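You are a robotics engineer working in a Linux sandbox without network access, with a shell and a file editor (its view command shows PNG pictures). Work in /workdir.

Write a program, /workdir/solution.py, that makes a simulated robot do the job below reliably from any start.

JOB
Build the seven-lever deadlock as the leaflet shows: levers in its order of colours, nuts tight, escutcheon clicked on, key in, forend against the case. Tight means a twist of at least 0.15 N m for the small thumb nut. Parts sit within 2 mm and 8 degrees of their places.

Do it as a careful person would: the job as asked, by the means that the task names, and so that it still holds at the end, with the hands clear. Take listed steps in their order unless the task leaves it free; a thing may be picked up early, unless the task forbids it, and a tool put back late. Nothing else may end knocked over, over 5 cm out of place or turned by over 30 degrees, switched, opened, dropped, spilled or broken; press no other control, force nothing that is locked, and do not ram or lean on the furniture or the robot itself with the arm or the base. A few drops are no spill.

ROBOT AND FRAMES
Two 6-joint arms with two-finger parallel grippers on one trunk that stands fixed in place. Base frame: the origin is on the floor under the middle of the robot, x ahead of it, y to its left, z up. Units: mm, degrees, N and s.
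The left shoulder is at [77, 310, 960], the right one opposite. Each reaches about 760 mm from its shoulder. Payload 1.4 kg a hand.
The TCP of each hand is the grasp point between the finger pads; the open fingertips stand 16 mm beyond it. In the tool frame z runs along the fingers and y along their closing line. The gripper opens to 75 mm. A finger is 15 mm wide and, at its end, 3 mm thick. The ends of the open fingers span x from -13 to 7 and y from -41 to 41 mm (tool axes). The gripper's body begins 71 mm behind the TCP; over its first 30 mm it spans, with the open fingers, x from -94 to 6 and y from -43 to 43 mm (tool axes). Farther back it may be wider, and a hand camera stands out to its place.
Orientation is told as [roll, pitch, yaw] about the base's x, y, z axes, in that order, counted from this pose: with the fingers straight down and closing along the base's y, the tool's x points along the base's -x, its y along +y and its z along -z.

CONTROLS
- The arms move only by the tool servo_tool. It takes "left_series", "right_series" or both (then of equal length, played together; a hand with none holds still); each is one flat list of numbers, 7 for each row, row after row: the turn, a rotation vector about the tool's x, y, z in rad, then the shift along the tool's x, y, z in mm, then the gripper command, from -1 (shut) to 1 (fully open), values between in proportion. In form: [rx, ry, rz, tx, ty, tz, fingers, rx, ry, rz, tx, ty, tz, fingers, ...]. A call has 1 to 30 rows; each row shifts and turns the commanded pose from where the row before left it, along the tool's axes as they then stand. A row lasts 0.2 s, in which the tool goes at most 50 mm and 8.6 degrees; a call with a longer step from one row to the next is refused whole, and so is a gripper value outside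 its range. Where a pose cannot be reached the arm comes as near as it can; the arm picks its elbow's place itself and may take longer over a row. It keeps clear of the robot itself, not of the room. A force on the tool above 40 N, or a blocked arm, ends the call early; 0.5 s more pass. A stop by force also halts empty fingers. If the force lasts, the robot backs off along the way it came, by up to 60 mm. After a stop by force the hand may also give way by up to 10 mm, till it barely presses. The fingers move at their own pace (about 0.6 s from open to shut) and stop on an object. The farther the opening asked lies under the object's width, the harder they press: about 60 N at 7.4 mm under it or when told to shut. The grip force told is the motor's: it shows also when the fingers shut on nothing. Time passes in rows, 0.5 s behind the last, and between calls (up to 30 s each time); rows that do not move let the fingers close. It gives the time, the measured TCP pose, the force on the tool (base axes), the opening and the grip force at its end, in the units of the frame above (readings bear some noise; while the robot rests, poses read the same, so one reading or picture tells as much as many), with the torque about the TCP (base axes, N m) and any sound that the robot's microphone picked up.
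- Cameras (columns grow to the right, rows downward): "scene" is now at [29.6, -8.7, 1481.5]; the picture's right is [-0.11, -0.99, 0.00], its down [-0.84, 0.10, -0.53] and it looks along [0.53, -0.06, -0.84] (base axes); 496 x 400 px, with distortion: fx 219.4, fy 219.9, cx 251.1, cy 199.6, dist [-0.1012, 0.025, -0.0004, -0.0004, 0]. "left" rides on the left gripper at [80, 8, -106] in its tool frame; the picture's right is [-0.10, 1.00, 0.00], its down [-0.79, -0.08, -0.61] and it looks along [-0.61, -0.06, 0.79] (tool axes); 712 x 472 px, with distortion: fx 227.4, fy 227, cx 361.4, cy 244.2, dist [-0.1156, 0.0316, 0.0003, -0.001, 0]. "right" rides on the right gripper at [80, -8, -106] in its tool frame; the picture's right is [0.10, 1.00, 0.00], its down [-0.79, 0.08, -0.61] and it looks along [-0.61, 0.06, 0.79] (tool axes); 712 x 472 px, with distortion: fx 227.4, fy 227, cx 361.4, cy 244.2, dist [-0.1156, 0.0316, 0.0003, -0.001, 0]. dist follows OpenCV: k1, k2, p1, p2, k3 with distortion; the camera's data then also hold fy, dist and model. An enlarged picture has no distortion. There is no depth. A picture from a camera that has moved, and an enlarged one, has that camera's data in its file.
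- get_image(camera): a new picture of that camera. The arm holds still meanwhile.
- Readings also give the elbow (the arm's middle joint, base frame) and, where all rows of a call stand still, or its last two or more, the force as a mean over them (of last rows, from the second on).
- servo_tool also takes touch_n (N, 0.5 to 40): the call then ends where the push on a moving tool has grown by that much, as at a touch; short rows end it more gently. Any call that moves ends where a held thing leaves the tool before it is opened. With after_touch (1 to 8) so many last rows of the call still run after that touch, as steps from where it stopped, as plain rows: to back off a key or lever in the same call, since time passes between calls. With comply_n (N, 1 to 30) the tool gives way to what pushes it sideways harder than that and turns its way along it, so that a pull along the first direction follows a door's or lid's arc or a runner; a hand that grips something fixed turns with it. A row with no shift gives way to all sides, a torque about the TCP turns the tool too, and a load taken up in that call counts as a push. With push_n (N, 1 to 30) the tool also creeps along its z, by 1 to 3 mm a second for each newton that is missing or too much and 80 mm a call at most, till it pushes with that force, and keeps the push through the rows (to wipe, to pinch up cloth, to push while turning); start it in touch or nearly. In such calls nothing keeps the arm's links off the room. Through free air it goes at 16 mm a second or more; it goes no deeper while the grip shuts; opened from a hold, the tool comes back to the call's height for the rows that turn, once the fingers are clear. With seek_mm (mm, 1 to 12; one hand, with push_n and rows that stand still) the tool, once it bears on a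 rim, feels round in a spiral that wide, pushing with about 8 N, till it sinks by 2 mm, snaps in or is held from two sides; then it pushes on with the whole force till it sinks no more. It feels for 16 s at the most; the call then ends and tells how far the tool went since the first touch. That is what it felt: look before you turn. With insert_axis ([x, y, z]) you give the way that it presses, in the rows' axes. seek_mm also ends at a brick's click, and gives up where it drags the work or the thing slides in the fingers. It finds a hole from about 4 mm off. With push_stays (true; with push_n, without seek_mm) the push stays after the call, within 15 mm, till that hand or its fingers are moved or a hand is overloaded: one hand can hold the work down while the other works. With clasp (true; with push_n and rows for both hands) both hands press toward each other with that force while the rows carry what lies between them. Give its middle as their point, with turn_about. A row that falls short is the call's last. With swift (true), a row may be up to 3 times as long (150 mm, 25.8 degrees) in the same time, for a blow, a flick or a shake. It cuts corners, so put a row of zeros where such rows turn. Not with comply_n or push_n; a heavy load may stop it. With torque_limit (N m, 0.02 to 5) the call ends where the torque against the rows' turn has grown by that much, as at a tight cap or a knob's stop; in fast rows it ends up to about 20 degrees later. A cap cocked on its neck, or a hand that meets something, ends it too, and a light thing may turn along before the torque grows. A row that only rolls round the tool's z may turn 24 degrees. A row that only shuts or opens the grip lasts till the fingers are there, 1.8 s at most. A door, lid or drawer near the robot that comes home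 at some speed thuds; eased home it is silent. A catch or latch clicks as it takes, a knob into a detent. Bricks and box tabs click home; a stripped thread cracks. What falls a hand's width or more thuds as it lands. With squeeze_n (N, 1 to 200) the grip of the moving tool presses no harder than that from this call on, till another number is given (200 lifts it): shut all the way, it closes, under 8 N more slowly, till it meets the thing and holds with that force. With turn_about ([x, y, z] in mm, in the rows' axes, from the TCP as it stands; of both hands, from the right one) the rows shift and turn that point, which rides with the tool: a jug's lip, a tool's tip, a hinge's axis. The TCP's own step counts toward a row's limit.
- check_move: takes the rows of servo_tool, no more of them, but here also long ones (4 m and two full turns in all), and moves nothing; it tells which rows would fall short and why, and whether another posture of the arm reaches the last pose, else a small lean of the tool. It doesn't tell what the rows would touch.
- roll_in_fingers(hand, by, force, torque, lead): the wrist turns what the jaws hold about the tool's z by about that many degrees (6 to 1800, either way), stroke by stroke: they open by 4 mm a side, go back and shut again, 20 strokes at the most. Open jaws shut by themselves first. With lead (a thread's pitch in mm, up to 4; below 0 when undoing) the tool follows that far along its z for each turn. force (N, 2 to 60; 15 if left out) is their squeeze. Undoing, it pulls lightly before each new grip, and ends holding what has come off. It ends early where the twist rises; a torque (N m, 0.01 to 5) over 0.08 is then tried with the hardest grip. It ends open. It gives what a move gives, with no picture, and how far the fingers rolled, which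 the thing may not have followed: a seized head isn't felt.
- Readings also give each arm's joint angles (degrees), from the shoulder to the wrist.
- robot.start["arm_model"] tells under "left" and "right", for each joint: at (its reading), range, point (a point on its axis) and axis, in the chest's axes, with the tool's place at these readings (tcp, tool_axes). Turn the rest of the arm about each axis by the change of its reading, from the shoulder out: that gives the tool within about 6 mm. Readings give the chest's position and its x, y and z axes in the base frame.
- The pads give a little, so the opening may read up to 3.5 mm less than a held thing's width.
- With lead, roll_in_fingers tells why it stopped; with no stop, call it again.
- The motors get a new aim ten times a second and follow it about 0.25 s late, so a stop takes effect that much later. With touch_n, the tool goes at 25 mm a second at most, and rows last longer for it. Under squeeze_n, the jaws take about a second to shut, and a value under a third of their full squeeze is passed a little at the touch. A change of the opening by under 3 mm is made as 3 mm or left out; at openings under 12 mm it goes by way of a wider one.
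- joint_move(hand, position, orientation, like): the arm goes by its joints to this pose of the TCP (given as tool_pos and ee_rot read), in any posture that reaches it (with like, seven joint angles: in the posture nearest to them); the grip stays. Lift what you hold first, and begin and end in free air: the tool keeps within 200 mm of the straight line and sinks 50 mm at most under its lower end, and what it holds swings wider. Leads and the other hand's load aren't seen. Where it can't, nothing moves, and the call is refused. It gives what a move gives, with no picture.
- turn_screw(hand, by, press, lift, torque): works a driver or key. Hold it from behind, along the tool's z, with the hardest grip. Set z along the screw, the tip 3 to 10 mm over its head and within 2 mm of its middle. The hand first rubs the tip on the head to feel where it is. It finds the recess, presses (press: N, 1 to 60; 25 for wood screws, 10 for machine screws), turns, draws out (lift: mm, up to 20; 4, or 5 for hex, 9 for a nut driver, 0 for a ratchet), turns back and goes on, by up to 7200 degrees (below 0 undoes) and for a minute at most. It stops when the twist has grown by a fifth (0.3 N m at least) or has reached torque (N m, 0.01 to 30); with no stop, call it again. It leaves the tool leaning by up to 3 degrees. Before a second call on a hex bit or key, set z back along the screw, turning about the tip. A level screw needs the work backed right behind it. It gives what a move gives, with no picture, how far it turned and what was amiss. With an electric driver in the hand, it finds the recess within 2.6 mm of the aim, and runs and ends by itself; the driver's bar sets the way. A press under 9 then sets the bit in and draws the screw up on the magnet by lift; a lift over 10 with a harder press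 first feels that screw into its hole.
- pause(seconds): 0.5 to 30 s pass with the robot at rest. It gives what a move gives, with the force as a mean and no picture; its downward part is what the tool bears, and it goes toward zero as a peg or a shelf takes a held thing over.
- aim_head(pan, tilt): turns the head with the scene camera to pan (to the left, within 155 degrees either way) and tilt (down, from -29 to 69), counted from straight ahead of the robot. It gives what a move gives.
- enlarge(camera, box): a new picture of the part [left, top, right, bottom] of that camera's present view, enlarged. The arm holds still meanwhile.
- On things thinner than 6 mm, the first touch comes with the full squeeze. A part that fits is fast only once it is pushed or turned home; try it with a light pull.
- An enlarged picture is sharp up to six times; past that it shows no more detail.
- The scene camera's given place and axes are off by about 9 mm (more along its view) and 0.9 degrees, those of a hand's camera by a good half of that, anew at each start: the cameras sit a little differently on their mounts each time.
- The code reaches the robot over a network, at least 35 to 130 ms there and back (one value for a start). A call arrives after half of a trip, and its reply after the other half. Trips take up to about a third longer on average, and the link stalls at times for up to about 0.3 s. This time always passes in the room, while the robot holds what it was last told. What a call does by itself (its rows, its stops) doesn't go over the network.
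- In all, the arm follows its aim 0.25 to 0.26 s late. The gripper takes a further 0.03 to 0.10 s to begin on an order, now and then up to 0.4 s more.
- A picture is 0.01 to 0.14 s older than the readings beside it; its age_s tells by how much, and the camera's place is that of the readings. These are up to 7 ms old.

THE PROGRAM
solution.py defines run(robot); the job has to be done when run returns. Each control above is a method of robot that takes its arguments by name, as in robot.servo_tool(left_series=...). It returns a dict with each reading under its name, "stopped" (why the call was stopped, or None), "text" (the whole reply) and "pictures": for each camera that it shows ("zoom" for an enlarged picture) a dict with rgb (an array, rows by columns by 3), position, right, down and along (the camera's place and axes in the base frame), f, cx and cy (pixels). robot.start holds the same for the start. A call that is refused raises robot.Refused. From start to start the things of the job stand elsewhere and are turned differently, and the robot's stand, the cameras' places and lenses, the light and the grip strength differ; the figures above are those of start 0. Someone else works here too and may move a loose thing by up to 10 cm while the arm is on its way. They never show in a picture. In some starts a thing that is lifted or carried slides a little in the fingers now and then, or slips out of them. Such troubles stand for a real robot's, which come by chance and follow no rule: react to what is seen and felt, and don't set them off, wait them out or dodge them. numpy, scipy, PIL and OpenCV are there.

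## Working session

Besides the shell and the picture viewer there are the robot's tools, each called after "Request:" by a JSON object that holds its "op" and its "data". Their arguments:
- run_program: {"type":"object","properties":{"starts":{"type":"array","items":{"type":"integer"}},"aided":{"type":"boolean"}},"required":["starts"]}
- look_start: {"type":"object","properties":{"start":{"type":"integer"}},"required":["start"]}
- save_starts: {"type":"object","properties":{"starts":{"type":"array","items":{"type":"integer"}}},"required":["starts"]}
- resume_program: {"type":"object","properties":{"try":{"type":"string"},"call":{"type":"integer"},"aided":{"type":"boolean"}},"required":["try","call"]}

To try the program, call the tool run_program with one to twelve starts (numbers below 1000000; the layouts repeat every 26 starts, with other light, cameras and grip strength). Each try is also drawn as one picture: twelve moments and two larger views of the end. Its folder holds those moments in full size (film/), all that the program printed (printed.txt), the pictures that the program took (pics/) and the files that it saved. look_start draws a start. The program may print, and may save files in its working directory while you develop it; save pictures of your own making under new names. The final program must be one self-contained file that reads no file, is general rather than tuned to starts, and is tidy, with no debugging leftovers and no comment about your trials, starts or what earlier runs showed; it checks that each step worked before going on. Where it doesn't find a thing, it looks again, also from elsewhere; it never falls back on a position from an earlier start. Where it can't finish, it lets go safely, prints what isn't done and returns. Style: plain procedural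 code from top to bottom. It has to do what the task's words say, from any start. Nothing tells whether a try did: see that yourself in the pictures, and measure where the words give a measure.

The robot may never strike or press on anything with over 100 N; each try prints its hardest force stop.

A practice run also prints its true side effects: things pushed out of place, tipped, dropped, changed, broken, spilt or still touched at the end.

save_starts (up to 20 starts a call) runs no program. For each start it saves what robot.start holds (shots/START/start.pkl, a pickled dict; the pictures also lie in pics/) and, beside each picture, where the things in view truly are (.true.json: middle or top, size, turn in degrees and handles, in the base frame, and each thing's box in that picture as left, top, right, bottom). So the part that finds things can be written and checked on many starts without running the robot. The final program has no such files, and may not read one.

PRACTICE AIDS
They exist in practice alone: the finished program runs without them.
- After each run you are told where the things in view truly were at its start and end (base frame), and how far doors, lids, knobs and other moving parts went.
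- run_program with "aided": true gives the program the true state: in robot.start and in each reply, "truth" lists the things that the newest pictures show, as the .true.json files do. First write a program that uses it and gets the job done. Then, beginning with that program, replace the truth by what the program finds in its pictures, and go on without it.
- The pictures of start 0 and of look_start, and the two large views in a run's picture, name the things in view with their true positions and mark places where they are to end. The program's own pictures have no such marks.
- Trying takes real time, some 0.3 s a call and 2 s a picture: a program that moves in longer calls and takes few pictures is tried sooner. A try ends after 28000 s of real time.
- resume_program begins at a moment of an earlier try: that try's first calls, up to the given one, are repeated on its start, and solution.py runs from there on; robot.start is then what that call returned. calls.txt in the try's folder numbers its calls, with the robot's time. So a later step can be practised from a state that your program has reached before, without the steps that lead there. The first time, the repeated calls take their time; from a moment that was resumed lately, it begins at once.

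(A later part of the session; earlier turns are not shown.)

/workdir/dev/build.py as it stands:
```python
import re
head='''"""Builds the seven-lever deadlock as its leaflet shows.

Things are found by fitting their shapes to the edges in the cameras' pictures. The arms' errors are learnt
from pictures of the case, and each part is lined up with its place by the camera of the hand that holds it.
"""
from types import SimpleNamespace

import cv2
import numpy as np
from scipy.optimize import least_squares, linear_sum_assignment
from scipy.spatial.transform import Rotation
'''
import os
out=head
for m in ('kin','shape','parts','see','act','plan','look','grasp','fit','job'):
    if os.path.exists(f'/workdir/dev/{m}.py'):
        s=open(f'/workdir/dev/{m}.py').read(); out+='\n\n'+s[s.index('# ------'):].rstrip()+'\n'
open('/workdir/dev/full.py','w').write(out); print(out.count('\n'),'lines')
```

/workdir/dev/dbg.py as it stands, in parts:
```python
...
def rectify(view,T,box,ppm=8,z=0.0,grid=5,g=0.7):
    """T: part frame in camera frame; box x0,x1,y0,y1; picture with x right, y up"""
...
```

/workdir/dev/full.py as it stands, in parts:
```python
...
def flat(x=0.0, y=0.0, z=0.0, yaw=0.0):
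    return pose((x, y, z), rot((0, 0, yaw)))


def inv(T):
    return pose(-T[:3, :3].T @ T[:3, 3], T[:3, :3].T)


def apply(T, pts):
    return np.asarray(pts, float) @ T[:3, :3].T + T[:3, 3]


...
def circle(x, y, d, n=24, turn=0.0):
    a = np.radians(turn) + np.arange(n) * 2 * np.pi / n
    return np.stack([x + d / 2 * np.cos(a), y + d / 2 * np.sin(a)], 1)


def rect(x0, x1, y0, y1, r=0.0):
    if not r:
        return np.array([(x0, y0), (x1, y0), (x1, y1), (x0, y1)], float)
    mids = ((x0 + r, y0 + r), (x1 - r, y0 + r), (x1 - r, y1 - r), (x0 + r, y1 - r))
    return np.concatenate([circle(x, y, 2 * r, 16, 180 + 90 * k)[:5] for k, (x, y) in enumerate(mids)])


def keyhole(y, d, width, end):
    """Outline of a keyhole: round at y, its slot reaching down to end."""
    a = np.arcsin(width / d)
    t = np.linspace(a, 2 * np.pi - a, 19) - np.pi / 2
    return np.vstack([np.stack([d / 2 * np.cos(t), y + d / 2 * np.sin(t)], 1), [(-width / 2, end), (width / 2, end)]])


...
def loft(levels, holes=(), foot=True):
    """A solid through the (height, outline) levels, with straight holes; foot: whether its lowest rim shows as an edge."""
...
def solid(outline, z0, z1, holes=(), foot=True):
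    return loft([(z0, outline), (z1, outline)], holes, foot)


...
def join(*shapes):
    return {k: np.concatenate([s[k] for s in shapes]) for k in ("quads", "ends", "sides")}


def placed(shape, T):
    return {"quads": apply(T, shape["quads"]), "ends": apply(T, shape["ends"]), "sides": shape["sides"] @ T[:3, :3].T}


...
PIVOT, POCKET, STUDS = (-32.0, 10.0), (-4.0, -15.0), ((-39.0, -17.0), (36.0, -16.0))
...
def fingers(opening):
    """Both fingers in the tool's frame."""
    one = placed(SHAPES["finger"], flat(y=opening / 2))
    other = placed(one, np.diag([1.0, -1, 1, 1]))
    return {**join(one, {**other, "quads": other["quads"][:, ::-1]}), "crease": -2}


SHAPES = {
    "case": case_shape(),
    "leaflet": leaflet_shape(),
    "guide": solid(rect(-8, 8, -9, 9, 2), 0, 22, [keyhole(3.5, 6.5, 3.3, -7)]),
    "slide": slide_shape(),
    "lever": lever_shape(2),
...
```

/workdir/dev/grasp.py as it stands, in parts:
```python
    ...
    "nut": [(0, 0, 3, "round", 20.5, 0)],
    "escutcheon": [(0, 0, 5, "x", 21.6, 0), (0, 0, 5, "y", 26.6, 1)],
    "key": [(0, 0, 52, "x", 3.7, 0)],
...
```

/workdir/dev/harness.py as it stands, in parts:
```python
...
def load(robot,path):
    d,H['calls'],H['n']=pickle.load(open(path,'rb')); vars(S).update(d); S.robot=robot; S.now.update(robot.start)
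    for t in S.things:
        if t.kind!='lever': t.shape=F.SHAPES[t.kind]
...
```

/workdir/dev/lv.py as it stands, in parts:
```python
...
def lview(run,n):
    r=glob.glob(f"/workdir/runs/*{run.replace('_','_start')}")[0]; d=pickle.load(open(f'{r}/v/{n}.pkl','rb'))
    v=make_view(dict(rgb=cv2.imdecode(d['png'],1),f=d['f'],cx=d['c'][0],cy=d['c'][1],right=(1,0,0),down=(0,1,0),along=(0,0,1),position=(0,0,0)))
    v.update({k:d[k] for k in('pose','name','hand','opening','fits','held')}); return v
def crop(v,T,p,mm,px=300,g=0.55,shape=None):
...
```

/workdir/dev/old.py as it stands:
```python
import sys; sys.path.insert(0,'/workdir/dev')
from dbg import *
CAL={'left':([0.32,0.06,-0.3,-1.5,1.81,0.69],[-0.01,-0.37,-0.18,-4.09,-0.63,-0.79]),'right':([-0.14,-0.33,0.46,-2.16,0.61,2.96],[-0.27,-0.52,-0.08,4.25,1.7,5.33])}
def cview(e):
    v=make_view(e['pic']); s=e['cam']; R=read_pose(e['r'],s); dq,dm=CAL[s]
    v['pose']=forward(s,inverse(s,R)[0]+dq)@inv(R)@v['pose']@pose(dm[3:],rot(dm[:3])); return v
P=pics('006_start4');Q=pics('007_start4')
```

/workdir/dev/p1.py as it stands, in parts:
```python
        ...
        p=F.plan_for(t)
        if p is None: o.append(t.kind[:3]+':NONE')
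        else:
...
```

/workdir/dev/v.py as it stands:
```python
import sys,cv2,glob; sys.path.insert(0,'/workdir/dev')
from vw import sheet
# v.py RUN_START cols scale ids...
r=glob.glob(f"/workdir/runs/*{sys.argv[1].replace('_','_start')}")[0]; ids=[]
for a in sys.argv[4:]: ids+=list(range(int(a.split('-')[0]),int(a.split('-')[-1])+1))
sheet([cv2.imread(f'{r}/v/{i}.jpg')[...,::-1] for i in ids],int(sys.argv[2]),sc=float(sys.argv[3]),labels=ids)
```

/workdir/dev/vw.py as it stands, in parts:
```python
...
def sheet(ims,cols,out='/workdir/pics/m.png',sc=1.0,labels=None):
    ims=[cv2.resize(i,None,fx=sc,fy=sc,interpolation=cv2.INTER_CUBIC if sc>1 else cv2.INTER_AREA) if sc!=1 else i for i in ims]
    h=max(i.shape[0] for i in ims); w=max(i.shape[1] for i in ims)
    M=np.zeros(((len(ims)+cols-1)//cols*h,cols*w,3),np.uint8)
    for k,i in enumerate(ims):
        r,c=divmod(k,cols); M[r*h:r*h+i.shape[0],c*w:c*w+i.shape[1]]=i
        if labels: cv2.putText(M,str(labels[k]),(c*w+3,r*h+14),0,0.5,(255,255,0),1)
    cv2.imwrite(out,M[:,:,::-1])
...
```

View /workdir/pics/m.png

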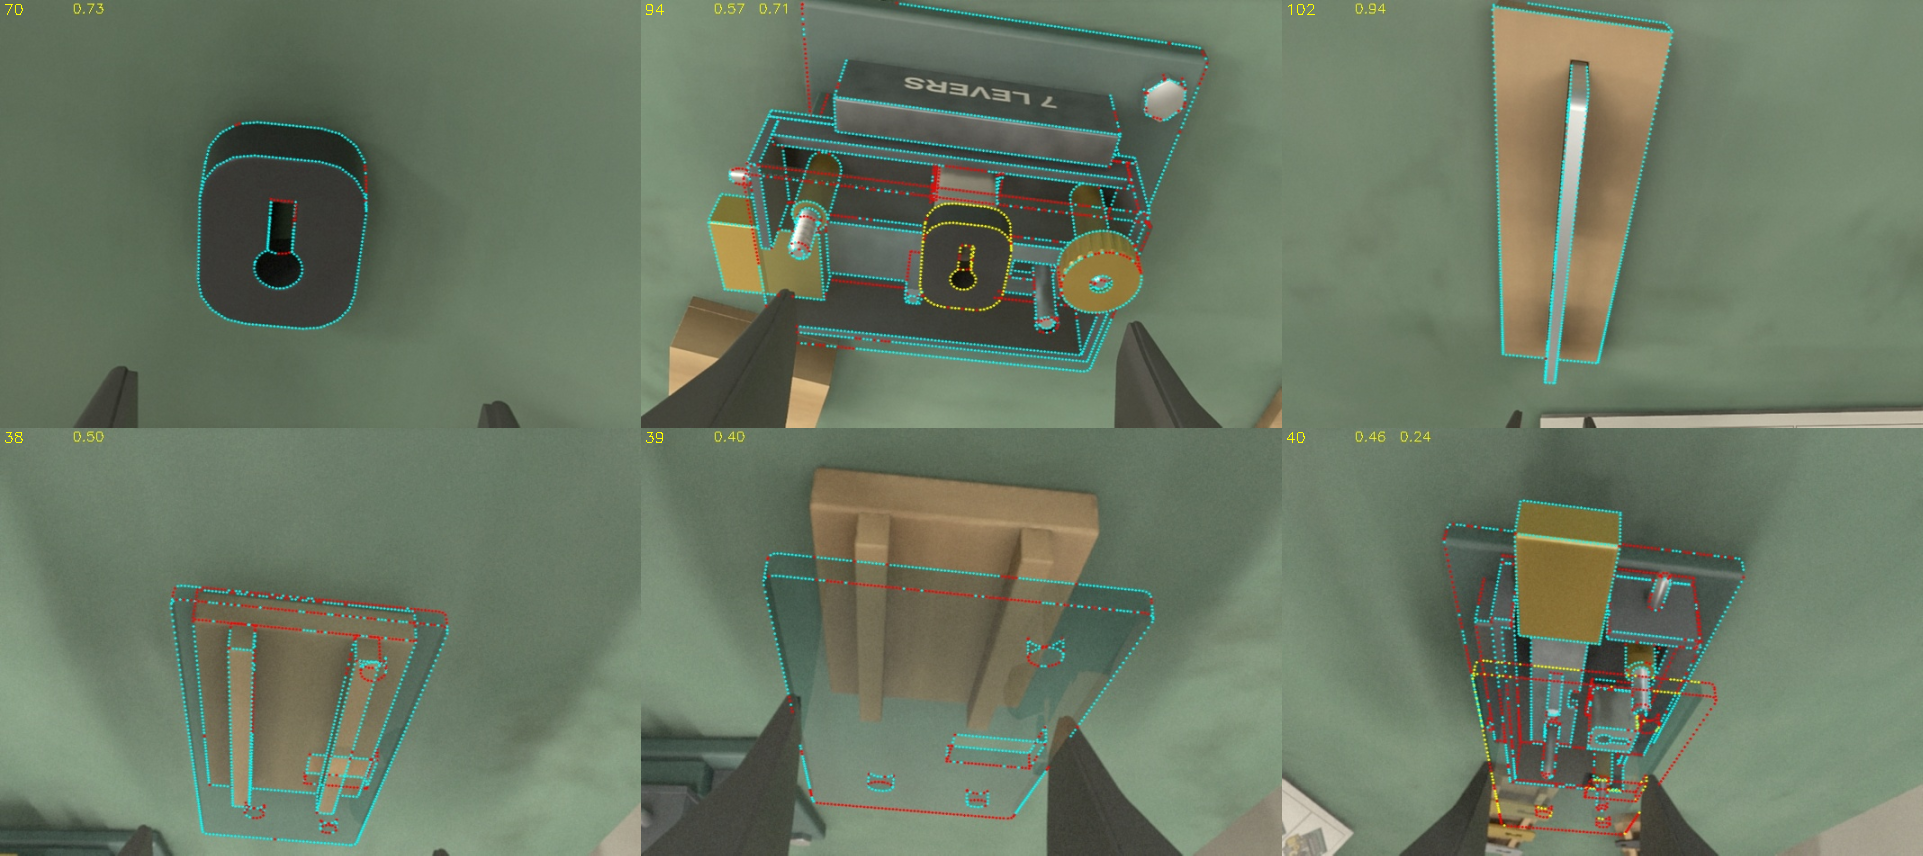

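```bash
cd /workdir/dev; cat lv.py | head -30; python3 - <<'E'
import pickle,cv2,numpy as np,sys
import full as F
from vw import sheet
r='/workdir/runs/023_start4'
ims=[]
case=F.flat(435,-5,740,-90)
for n in (73,89,91,94,101,103,104,105,106):
    d=pickle.load(open(f'{r}/v/{n}.pkl','rb')); im=cv2.imdecode(d['png'],1)
    P=F.apply(F.inv(d['pose'])@case,[(-4,-15,54)])[0]; uv=P[:2]/P[2]*d['f']+d['c']; h=26*d['f']/P[2]
    M=np.array([[200/h,0,200-uv[0]*200/h],[0,200/h,200-uv[1]*200/h]])
    c=cv2.warpAffine(im,M,(400,400),flags=cv2.INTER_CUBIC); ims.append((255*(c/255.)**.55).astype(np.uint8))
sheet(ims,5,labels=[73,89,91,94,101,103,104,105,106])
E
```

```text
import pickle,glob,cv2,numpy as np,sys
sys.path.insert(0,'/workdir/dev')
from dbg import *
from parts import *
import full as F
def lview(run,n):
    r=glob.glob(f"/workdir/runs/*{run.replace('_','_start')}")[0]; d=pickle.load(open(f'{r}/v/{n}.pkl','rb'))
    v=make_view(dict(rgb=cv2.imdecode(d['png'],1),f=d['f'],cx=d['c'][0],cy=d['c'][1],right=(1,0,0),down=(0,1,0),along=(0,0,1),position=(0,0,0)))
    v.update({k:d[k] for k in('pose','name','hand','opening','fits','held')}); return v
def crop(v,T,p,mm,px=300,g=0.55,shape=None):
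    P=apply(T,p); uv=pixels(v,P); k=px/(2*mm*v['f']/P[2])
    M=np.array([[k,0,px/2-k*uv[0]],[0,k,px/2-k*uv[1]]]); im=cv2.warpAffine(v['rgb'],M,(px,px),flags=cv2.INTER_CUBIC)
    lo,hi=np.percentile(im,(0.5,97)); im=(255*np.clip((im-lo)/(hi-lo),0,1)**0.8).astype(np.uint8)
    if shape is not None:
        X,_=edge_points(shape,*outline(v,shape,T,step=max(5/k,1)))
        for q in pixels(v,apply(T,X))*k+M[:,2]: cv2.circle(im,(int(q[0]*16),int(q[1]*16)),10,(255,0,0),-1,cv2.LINE_AA,4)
    return im
```

View /workdir/pics/m.png

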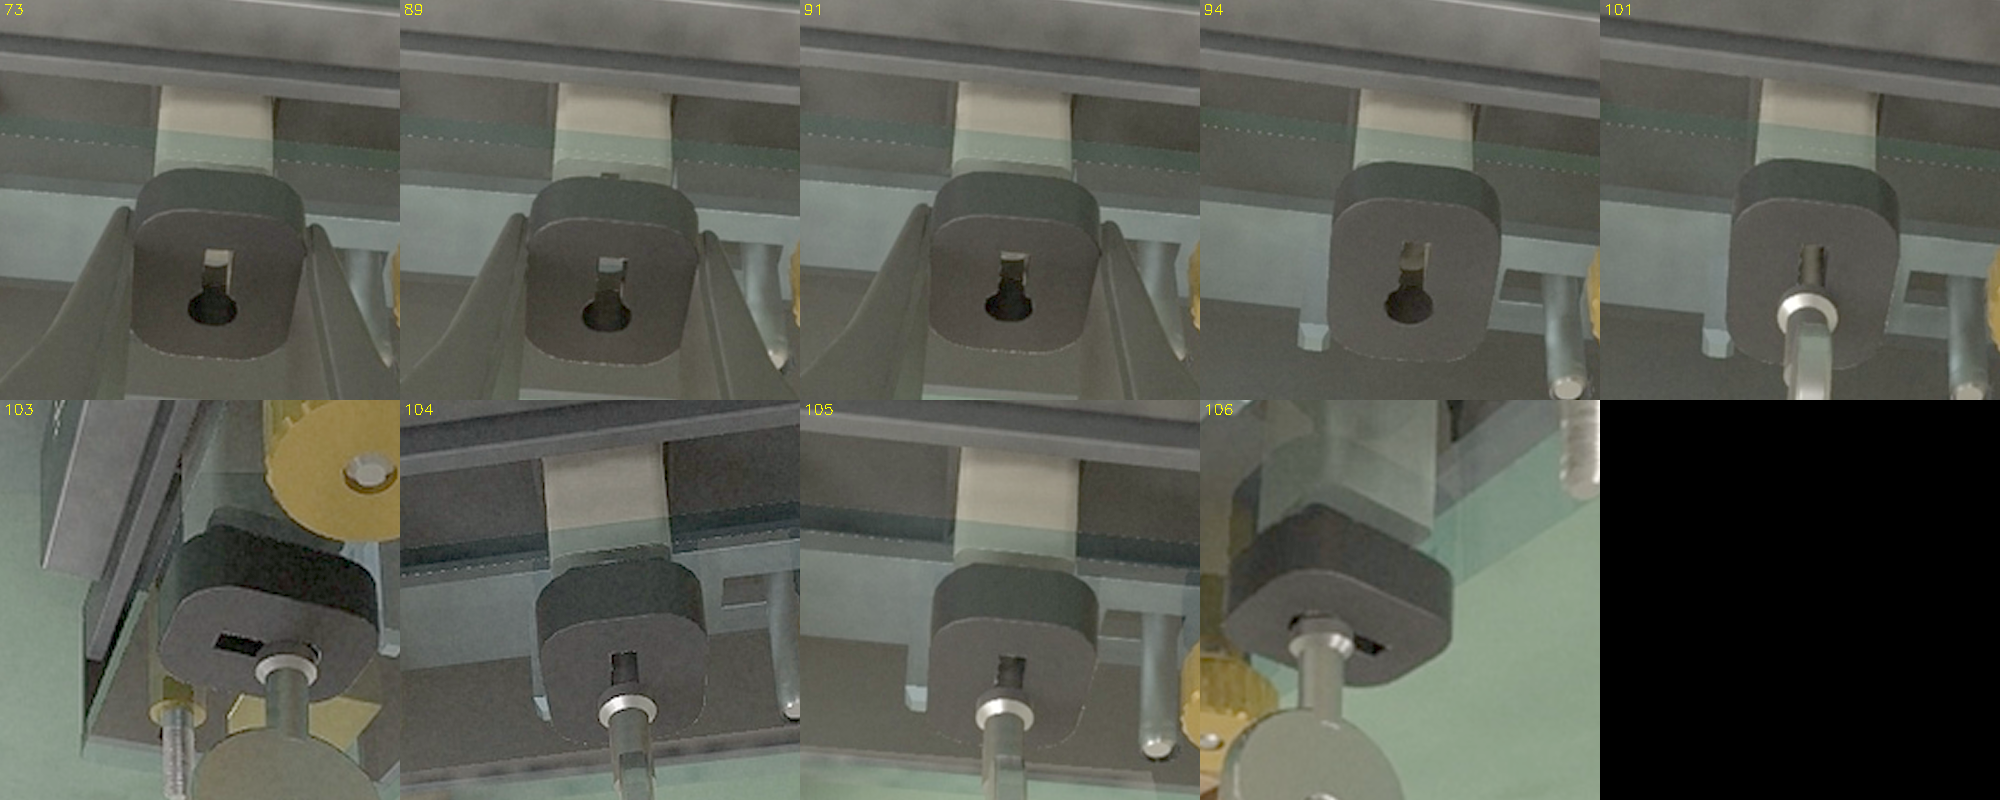

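```bash
cd /workdir/dev; grep -n -A32 "^def calibrate" dbg.py | cut -c1-220; cat c8.py | cut -c1-220 | head -30
```

```text
13:def calibrate(build,par,free,obs,iters=(6,4,3,2,1.5,1.2,1,1),sig=1.5,spread=(5,5,5,10,10,10)):
14-    """obs: list of [view,T,screens(,key)]; adjusts par (dict) in place"""
15-    p0=dict(par); keys={o[3] if len(o)>3 else None for o in obs}; pri=[o[1] for o in obs]
16-    mk=lambda p:{k:(build(p) if k is None else build(p,k)) for k in keys}
17-    for reach in iters:
18-        SH=mk(par); SHS=[mk({**par,k:par[k]+0.01}) for k in free]
19-        H=np.diag([1/sig**2]*len(free)); b=np.array([(p0[k]-par[k])/sig**2 for k in free])
20-        for o,pr in zip(obs,pri):
21-            v,T,scr=o[:3]; key=o[3] if len(o)>3 else None; sh=SH[key]
22-            T,s=refine(v,sh,T,pr,spread,scr,(reach,)); o[1]=T
23-            e,pt=outline(v,sh,T,scr); X,al=edge_points(sh,e,pt)
24-            if len(X)<20: continue
25-            P,uv,n=project_edges(v,T,X,al); off,w=nearest_edges(v,uv,n,reach); w=w/(4*reach**2)
26-            J=edge_jacobian(v,T,P,n,np.zeros(3))
27-            K=np.stack([((pixels(v,apply(T,edge_points(s2[key],e,pt)[0]))-uv)*n).sum(1)/0.01 for s2 in SHS],1)
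28-            A=np.linalg.inv(J.T@(J*w[:,None])+np.diag(1/np.array(spread,float)**2)); B=J.T@(K*w[:,None])
29-            H=H+K.T@(K*w[:,None])-B.T@A@B; b=b+K.T@(w*off)-B.T@A@(J.T@(w*off))
30-        d=np.linalg.solve(H,b)
31-        for k,x in zip(free,d): par[k]+=x
32-    sd=np.sqrt(np.diag(np.linalg.inv(H)))
33-    SH=mk(par)
34-    for o in obs:
35-        o[1],s=refine(o[0],SH[o[3] if len(o)>3 else None],o[1],o[1],spread,o[2],(1.5,1,1)); print(round(s,2),end=' ')
36-    print(); print(', '.join(f'{k}={par[k]:.2f}'+(f'({s:.1f})' if s>0.15 else '') for k,s in zip(free,sd)))
37-    return SH.get(None,SH)
38-def pnp(view,X,uv):
39-    K=np.array([[view['f'],0,view['c'][0]],[0,view['f'],view['c'][1]],[0,0,1]])
40-    ok,r,t=cv2.solvePnP(np.array(X,float),np.array(uv,float),K,None,flags=cv2.SOLVEPNP_SQPNP)
41-    return pose(t.ravel(),cv2.Rodrigues(r)[0])
42-def rectify(view,T,box,ppm=8,z=0.0,grid=5,g=0.7):
43-    """T: part frame in camera frame; box x0,x1,y0,y1; picture with x right, y up"""
44-    x0,x1,y0,y1=box; xs=x0+np.arange(int((x1-x0)*ppm))/ppm; ys=y1-np.arange(int((y1-y0)*ppm))/ppm
45-    X,Y=np.meshgrid(xs,ys); uv=pixels(view,apply(T,np.stack([X,Y,X*0+z],2).reshape(-1,3))).reshape(*X.shape,2).astype(np.float32)
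from old import *
from lv import *
CR=pickle.load(open('crops.pkl','rb'))
def G(p): return type('P',(),p)
def build(p,key):
    g=G(p); x,y=g.x,g.y
    c=solid(rect(-50,50,-29,29,g.r),0,g.t,[circle(g.vx,g.vy,g.vd),rect(x-g.a,x+g.a,y-g.b,y+g.b),circle(g.lx,g.ly,g.d),circle(g.rx,g.ry,g.d)])
    c={**c,'quads':c['quads'][:0]}
    rest=join(block(-g.X,g.X,-g.Y,g.Y,-18,g.Z),block(-g.RX,g.RX,-g.R1,-g.R0,g.Z,0),block(-g.RX,g.RX,g.R0,g.R1,g.Z,0))
    return join(c,rest) if key=='on' else rest if key=='rest' else join(c,plain(block(0,.1,0,.1,-.1,0)))
par=dict(r=2,t=4,vx=-32,vy=10,vd=6.6,x=-4,y=-15,a=7.35,b=9.8,lx=-39,ly=-17,rx=36,ry=-16,d=5.8,X=35,Y=27,Z=-8,RX=35,R0=13,R1=17.5)
obs=[]; v=lview('20_4',81); obs.append([v,v['fits'][0][1],None,'on'])
for i in (24,25,26):
    v=cview(P[i]); obs.append([v,search(v,build(par,'on'),inv(v['pose'])@flat(351,-174,758,-121),8,1,(.5,.5,1,5,5,.7))[0],None,'on'])
v=lview('20_4',82); obs.append([v,v['fits'][0][1],apply(inv(v['pose'])@v['hand'],fingers(v['opening'])['quads']),'c'])
sh=calibrate(build,par,list(par),obs,iters=(8,6,6,4,4,3,2,1.5,1,1),spread=(.4,.4,1,1.5,1.5,.6))
sheet([crop(o[0],o[1],(0,0,0),58,470,shape=sh[o[3]]) for o in obs],3)
```

```bash
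cd /workdir/dev; cat > c9.py <<'E'
from lv import *
from dbg import calibrate as cal
def G(p): return type('P',(),p)
case=flat(435,-5,740,-90)
def build(p):
    g=G(p); x,y=POCKET
    esc=placed(solid(rect(-g.a,g.a,-g.b,g.b,g.r),g.z0,g.z1,[keyhole(3.4,6.55,3.3,-7.2)]),flat(x+g.dx,y+g.dy))
    cov=solid(rect(-50,50,-29,29,2),g.c0,g.c1); cov={**cov,'quads':cov['quads'][:0]}
    nut=placed(join(loft([(g.n1,circle(0,0,20.3,48)),(g.n2,circle(0,0,19.95,48))],[circle(0,0,5.4)]),solid(circle(0,0,12),52,g.n1)),flat(*STUDS[0]))
    return join(SHAPES['case'],placed(SHAPES['slide'],flat(13.5,10,25)),placed(SHAPES['guide'],flat(x,y,25)),esc,cov,nut)
par=dict(a=10.8,b=13.3,r=6.7,z0=53,z1=61.5,dx=0,dy=0,c0=48,c1=52,n1=54.75,n2=63)
obs=[]
for n in (94,103,104,105,106):
    v=lview('23_4',n); scr=apply(inv(v['pose'])@v['hand'],fingers(v['opening'])['quads'])
    if n>94: scr=np.concatenate([scr,apply(inv(v['pose'])@case@flat(-4,-11.55,25),SHAPES['key']['quads'])])
    obs.append([v,inv(v['pose'])@case,scr])
sh=cal(build,par,list(par),obs,iters=(4,4,3,2,1.5,1,1),spread=(.4,.4,1,2,2,2))
sheet([crop(o[0],o[1],(-12,-15,54),36,600,shape=sh) for o in (obs[1],obs[2],obs[4])],3)
E
python3 c9.py
```

```text
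0.2 0.14 0.17 0.15 0.14 
a=10.68, b=13.62, r=6.84(0.4), z0=53.70(0.2), z1=61.05, dx=-0.97, dy=0.25, c0=47.10, c1=51.59, n1=53.78(0.2), n2=62.11
```

View /workdir/pics/m.png

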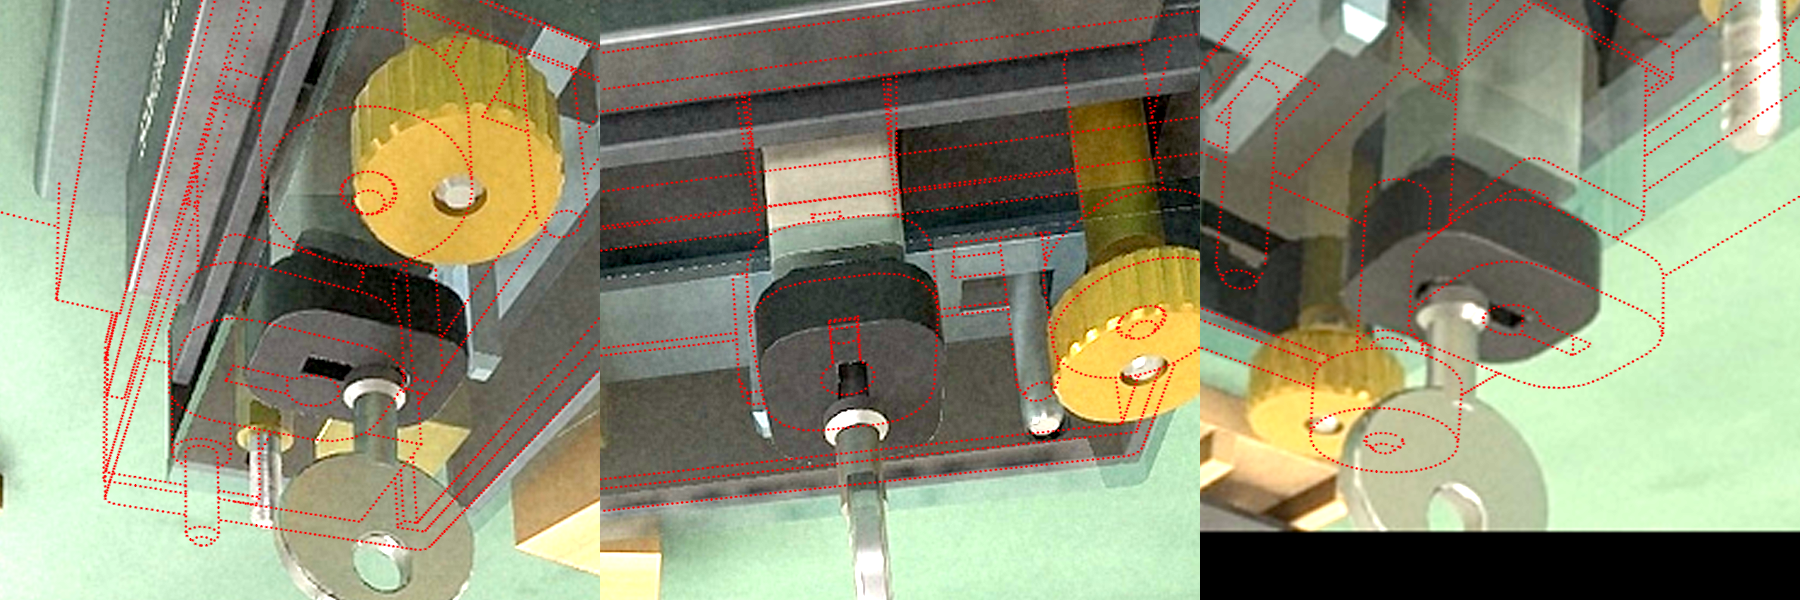

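```bash
cd /workdir/dev; ls ../runs/023_start4/cp* | tr '\n' ' '; sed -i "s/^case=flat(435,-5,740,-90)/case=[t for t in pickle.load(open('..\/runs\/023_start4\/cp_171.pkl','rb'))[0]['things'] if t.kind=='case'][0].pose/" c9.py; sed -i "s/esc,cov,nut)/esc,cov,nut,placed(solid(rect(-g.pa,g.pa,-g.pb,g.pb,1.5),g.p0,g.z0),flat(x,y)))/; s/par=dict(/par=dict(pa=7,pb=9,p0=49,/" c9.py; python3 c9.py
```

```text
../runs/023_start4/cp_105.pkl ../runs/023_start4/cp_128.pkl ../runs/023_start4/cp_149.pkl ../runs/023_start4/cp_171.pkl ../runs/023_start4/cp_323.pkl ../runs/023_start4/cp_368.pkl ../runs/023_start4/cp_388.pkl ../runs/023_start4/cp_409.pkl ../runs/023_start4/cp_417.pkl ../runs/023_start4/cp_54.pkl ../runs/023_start4/cp_59.pkl ../runs/023_start4/cp_65.pkl ../runs/023_start4/cp_71.pkl 0.58 0.52 0.59 0.58 0.55 
pa=6.35(0.5), pb=9.26(0.5), p0=49.29(0.5), a=10.95, b=13.58, r=6.98(0.2), z0=53.24, z1=60.96, dx=-0.47, dy=-0.14, c0=47.66, c1=51.46, n1=54.62, n2=62.97
```

View /workdir/pics/m.png

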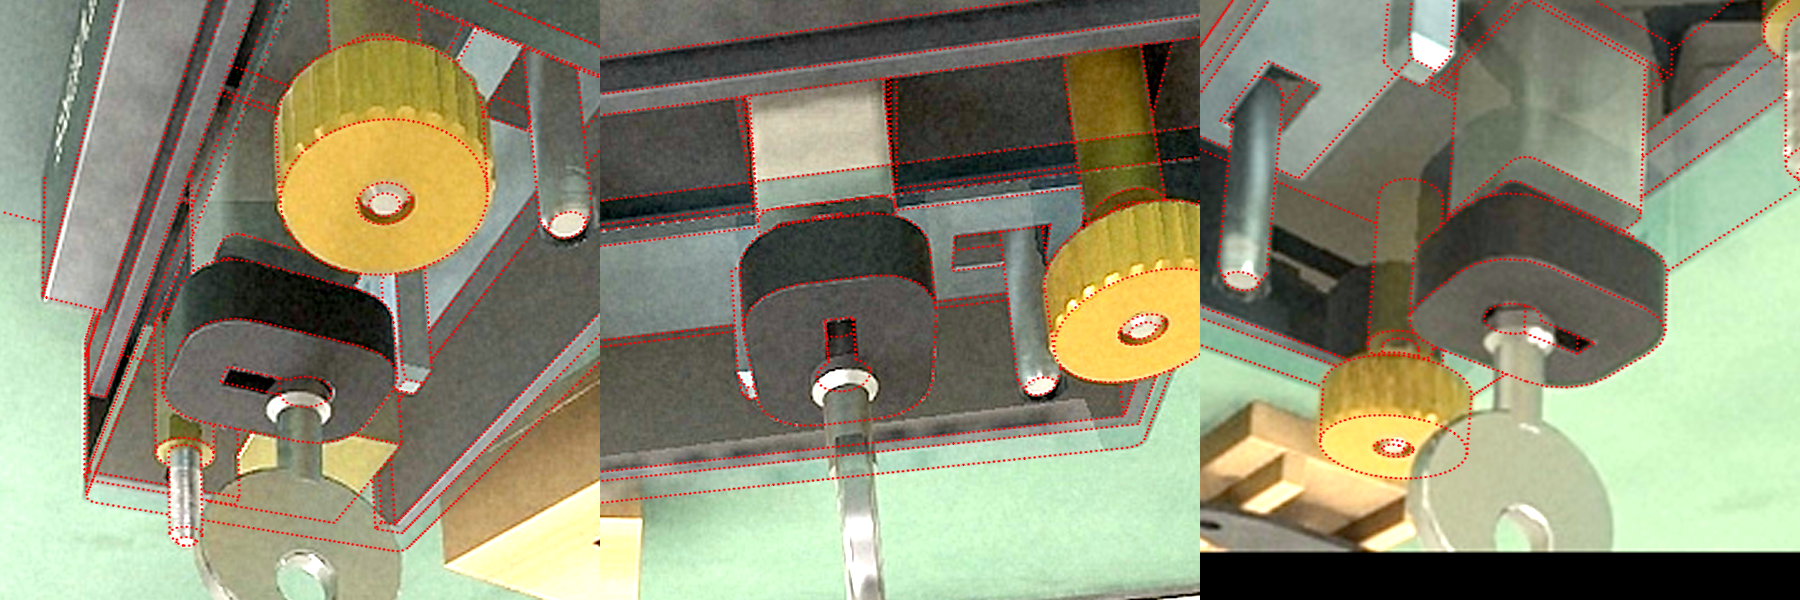

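```bash
cd /workdir/dev; ls ../pics | head -30 | tr '\n' ' '; grep -l -i "heard" ../runs/*/log.txt ../runs/*/printed.txt | head; grep -h -o "heard[^/]*" ../runs/*/log.txt | sort | uniq -c; python3 - <<'E'
from lv import *
v=lview('23_4',2); T=max(v['fits'],key=lambda f:f[2])[1]; print(v['size'],v['f'])
im=rectify(v,T,(-205,205,5,185),4.8,grid=0,g=1)
sheet([im],1)
E
```

```text
m.png m2.png m3.png n.png ../runs/021_start4/log.txt
      1 heard: thud, thud 
[496 394] 836.7
```

View /workdir/pics/m.png

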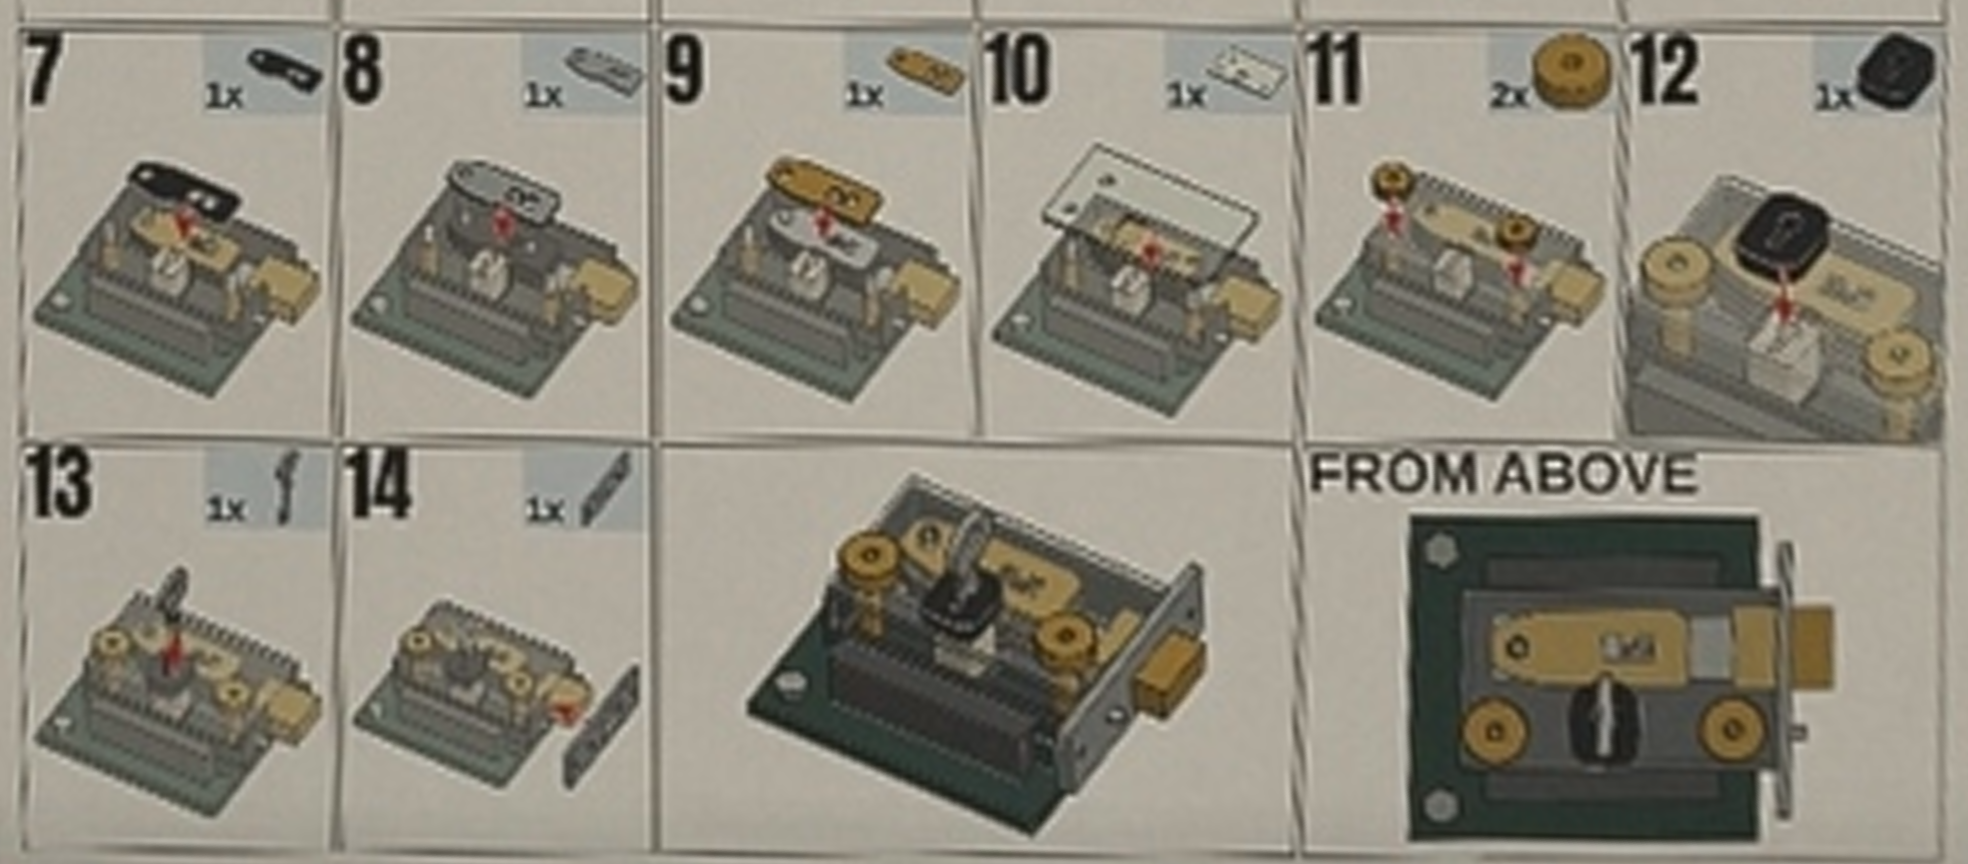

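```bash
cd /workdir; grep -E "^3(6[89]|7[0-9]|8[0-3]) " runs/023_start4/log.txt | grep -E "lock|in hand" | cut -c1-110; grep -E "^3(69|7[0-9]|8[0-2]) " runs/023_start4/glide.txt | cut -c1-200; python3 dev/v.py 23_4 3 0.9 90 92 93
```

```text
371 836s v89 lock 0.58 [-0.4 -0.0 0.4|0.1 -0.0 -0.0]
371 836s v89 in hand escutcheon 0.73 [0.0 -0.1 0.1|-0.2 0.1 -0.1]
374 842s v90 lock 0.57 [-0.7 -0.6 0.3|0.0 -0.0 0.1]
374 842s v90 in hand escutcheon 0.71 [-0.1 0.2 -0.1|-0.3 0.1 -0.1]
377 848s v91 lock 0.58 [0.8 0.6 -0.0|-0.1 0.0 -0.0]
377 848s v91 in hand escutcheon 0.69 [0.0 0.7 -0.6|-0.3 0.3 0.3]
380 854s v92 lock 0.58 [0.4 -0.1 -0.4|0.1 -0.1 -0.0]
380 854s v92 in hand escutcheon 0.66 [-0.1 0.2 -0.2|0.1 0.0 -0.0]
383 860s v93 lock 0.57 [0.1 -0.4 -0.5|-0.1 -0.0 -0.0]
383 860s v93 in hand escutcheon 0.65 [-0.0 0.1 -0.1|0.0 0.2 -0.1]
369 r 14 C want [ 0.00  0.23  0.29 -0.52  0.00  0.00] err [-0.04 -0.38  0.06  0.24 -0.12 -0.24] lag [-0.04  2.41  0.87 -0.02  0.38 -0.04] mm [-0.30 -0.40  2.70] f [-0.00 -1.00  7.00]
370 r 7 C want [ 0.00  0.00  0.00  0.00  0.00  0.00] err [ 0.06 -0.16  0.10 -0.17  0.02 -0.07] lag [-0.14  0.56 -0.08  0.02  0.10 -0.19] mm [ 0.20  0.60  0.80] f [ 1.00  1.00  4.00]
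372 r 14 C want [ 0.00  0.23  0.29 -0.52  0.00 -0.00] err [-0.04 -0.24  0.08  0.27 -0.01 -0.22] lag [-0.05  3.90  1.77  0.36  0.43 -0.09] mm [-0.60 -1.00  1.50] f [  0.00   0.00  11.00]
373 r 7 C want [ 0.00  0.00  0.00  0.00  0.00  0.00] err [ 0.13 -0.14 -0.12 -0.03 -0.08 -0.19] lag [-0.21  0.54  0.15 -0.11  0.21 -0.06] mm [ 0.10  1.60  1.60] f [ 4.00  3.00  3.00]
375 r 14 C want [ 0.00  0.23  0.29 -0.52  0.00  0.00] err [-0.05 -0.07 -0.06 -0.01 -0.22 -0.35] lag [ 0.00  0.00  0.00  0.00  0.00  0.00] mm [ 0.30  0.30  0.80] f [ 1.00 -0.00  0.00]
376 r 7 C want [ 0.00  0.00  0.00  0.00  0.00  0.00] err [-0.04  0.04 -0.11  0.08  0.20 -0.14] lag [-0.04  0.36  0.14 -0.23 -0.08 -0.12] mm [ 0.70 -0.70  0.10] f [ 2.00  1.00  2.00]
378 r 14 C want [ 0.00  0.23  0.29 -0.52  0.00  0.00] err [ 0.06  0.10  0.06  0.60  0.44 -0.06] lag [-0.15  7.49  4.00  1.21  0.22 -0.32] mm [-2.00 -2.60 -1.20] f [-1.00  1.00 24.00]
379 r 7 C want [ 0.00  0.00  0.00  0.00  0.00  0.00] err [ 0.11 -0.15 -0.56  0.14  0.03  0.05] lag [-0.19  0.55  0.59 -0.28  0.09 -0.31] mm [ 1.80  2.50  3.60] f [ 2.00  2.00  3.00]
381 r 14 C want [ 0.00  0.23  0.29 -0.52  0.00  0.00] err [ 0.12  0.67  0.14  0.78  0.24 -0.13] lag [-0.20  8.89  5.01  1.47  0.37 -0.24] mm [-4.80 -3.60 -6.00] f [  1.00   2.00  29.00]
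382 r 7 C want [ 0.00  0.00  0.00  0.00  0.00  0.00] err [ 0.02 -0.85 -0.39 -0.28  0.06  0.08] lag [-0.10  1.25  0.42  0.13  0.07 -0.34] mm [ 4.40  3.60  8.40] f [-2.00 -1.00  6.00]
```

View /workdir/pics/m.png

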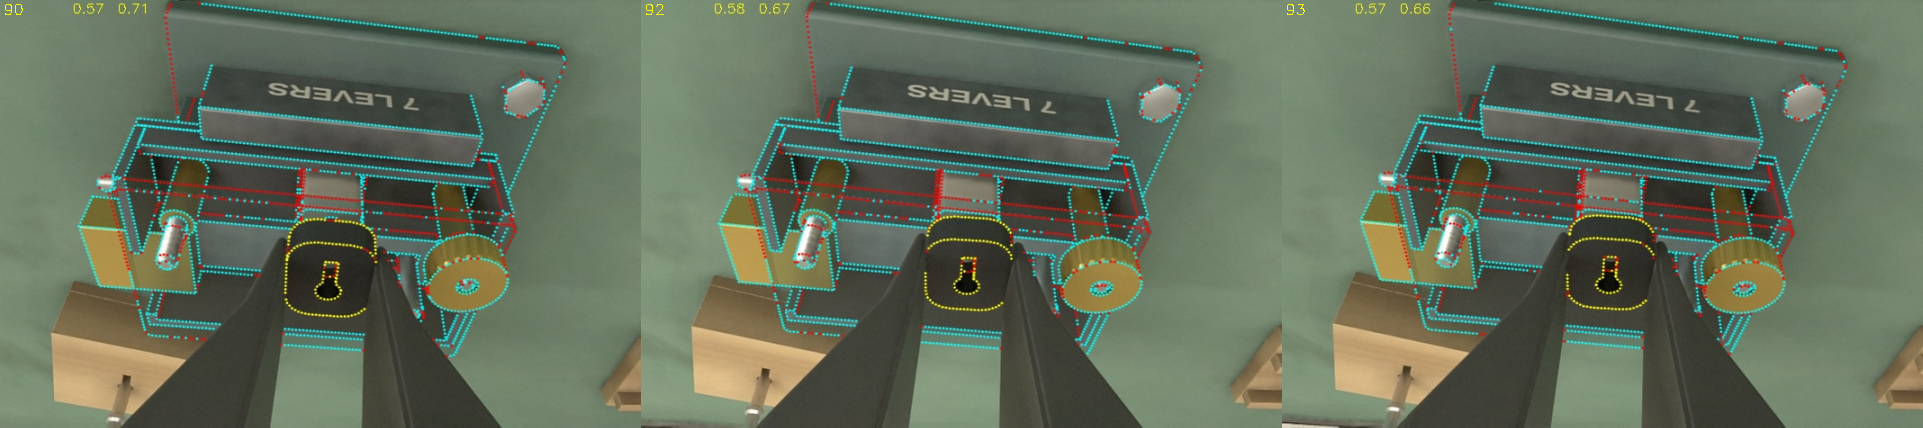

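```bash
cd /workdir/dev; python3 - <<'E'
import pickle,numpy as np
L=pickle.load(open('layouts.pkl','rb'))
for nm in ('deadlock cover','deadlock forend','deadlock key','keyhole escutcheon','key guide','deadlock slide'):
    print(nm,[next((int(t['yaw']) for t in L[n]['things'] if t['name']==nm),None) for n in range(20)])
print([tuple(int(x) for x in L[n]['case']) for n in range(20)])
E
grep -n -A8 "^def pics" dbg.py old.py | cut -c1-200 | head -14; grep -n -A3 "def cview" old.py | cut -c1-200
```

```text
deadlock cover [-98, -109, -117, -102, -121, -67, -104, -63, -80, -103, -89, -102, -94, -92, -90, -88, -94, -80, -84, -88]
deadlock forend [-73, -82, -80, -69, -98, -80, -80, -114, -112, -70, -90, -104, -102, -126, -88, -52, -81, -53, -102, -64]
deadlock key [-68, -64, -72, -73, -104, -58, -76, -98, -71, -116, -95, -80, -83, -118, -94, -58, -68, -74, -61, -68]
keyhole escutcheon [160, -114, 85, 31, -67, -95, -112, 106, -118, 58, -78, 171, 175, 176, 159, 120, -74, -86, -101, 116]
key guide [-79, -164, 137, 20, 174, 134, 67, 112, -39, -171, -175, -116, 145, 162, -57, 154, 141, -63, -80, -180]
deadlock slide [108, -115, 13, -143, 102, 12, 177, 110, -170, -66, -11, -170, -9, 2, -82, 1, -154, -105, 19, -178]
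[(525, -21), (393, 55), (389, 53), (399, -16), (435, 12), (438, 100), (529, -45), (381, -15), (474, 37), (482, -7), (535, 12), (386, -60), (489, 34), (493, 39), (489, -54), (481, 44), (480, -12), (473, -66), (540, -80), (507, -4)]
4:def cview(e):
5-    v=make_view(e['pic']); s=e['cam']; R=read_pose(e['r'],s); dq,dm=CAL[s]
6-    v['pose']=forward(s,inverse(s,R)[0]+dq)@inv(R)@v['pose']@pose(dm[3:],rot(dm[:3])); return v
7-P=pics('006_start4');Q=pics('007_start4')
```

```bash
cd /workdir/dev; sed -i 's/"escutcheon": \[(0, 0, 5, "x", 21.6, 0), (0, 0, 5, "y", 26.6, 1)\]/"escutcheon": [(0, 0, 7, "x", 21.6, 0), (0, 0, 7, "y", 26.6, 1)]/' grasp.py; python3 build.py; sed -i "s/o.append(f\"{t.kind\[:3\]}:{p.side\[0\]}.*$/c=p.here+(p.there if p.spot is None else 0); o+=[f\"{t.kind[:3]}:{p.side[0]}{c:.0f}\"+('S' if p.spot is not None else '')]*bool(c>9 or p.spot is not None); S.working=p.side/" p1.py; sed -i "s/o.append(t.kind\[:3\]+':NONE')/o.append(t.kind[:3]+f':NONE{t.pose[:2,3]}')/" p1.py; (python3 p1.py 0 1 2 3 4 5 6 7 8 9 > /tmp/a.txt &  python3 p1.py 10 11 12 13 14 15 16 17 18 19 > /tmp/b.txt; wait); cat /tmp/a.txt /tmp/b.txt
```

```text
1485 lines
0 lev:l9 lev:l4S lev:l4S lev:l4S for:NONE[ 721. -309.] 7s
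1 4s
2 lev:l6S lev:l1S nut:NONE[ 197. -199.] 15s
3 sli:r10 lev:l7S lev:NONE[200.  62.] 8s
4 sli:l11 4s
5 sli:r10 lev:l0S lev:l0S for:NONE[ 668. -199.] 8s
6 for:NONE[ 639. -383.] 3s
7 4s
8 for:NONE[ 671. -296.] 3s
9 esc:r1S 4s
10 sli:r11S for:NONE[ 637. -283.] 4s
11 lev:NONE[196. 157.] lev:NONE[208. 272.] lev:NONE[190.  99.] lev:NONE[202. 214.] 9s
12 lev:l0S for:NONE[ 684. -161.] 5s
13 for:NONE[ 698. -250.] 3s
14 esc:r7S 4s
15 for:NONE[ 704. -266.] 4s
16 gui:NONE[ 778. -267.] lev:l1S lev:l0S 8s
17 for:NONE[ 615. -417.] 4s
18 lev:l0S lev:l0S lev:l0S lev:l5S lev:l0S lev:l10 lev:l10 for:NONE[ 668. -434.] 9s
19 for:NONE[ 723. -335.] 3s
```

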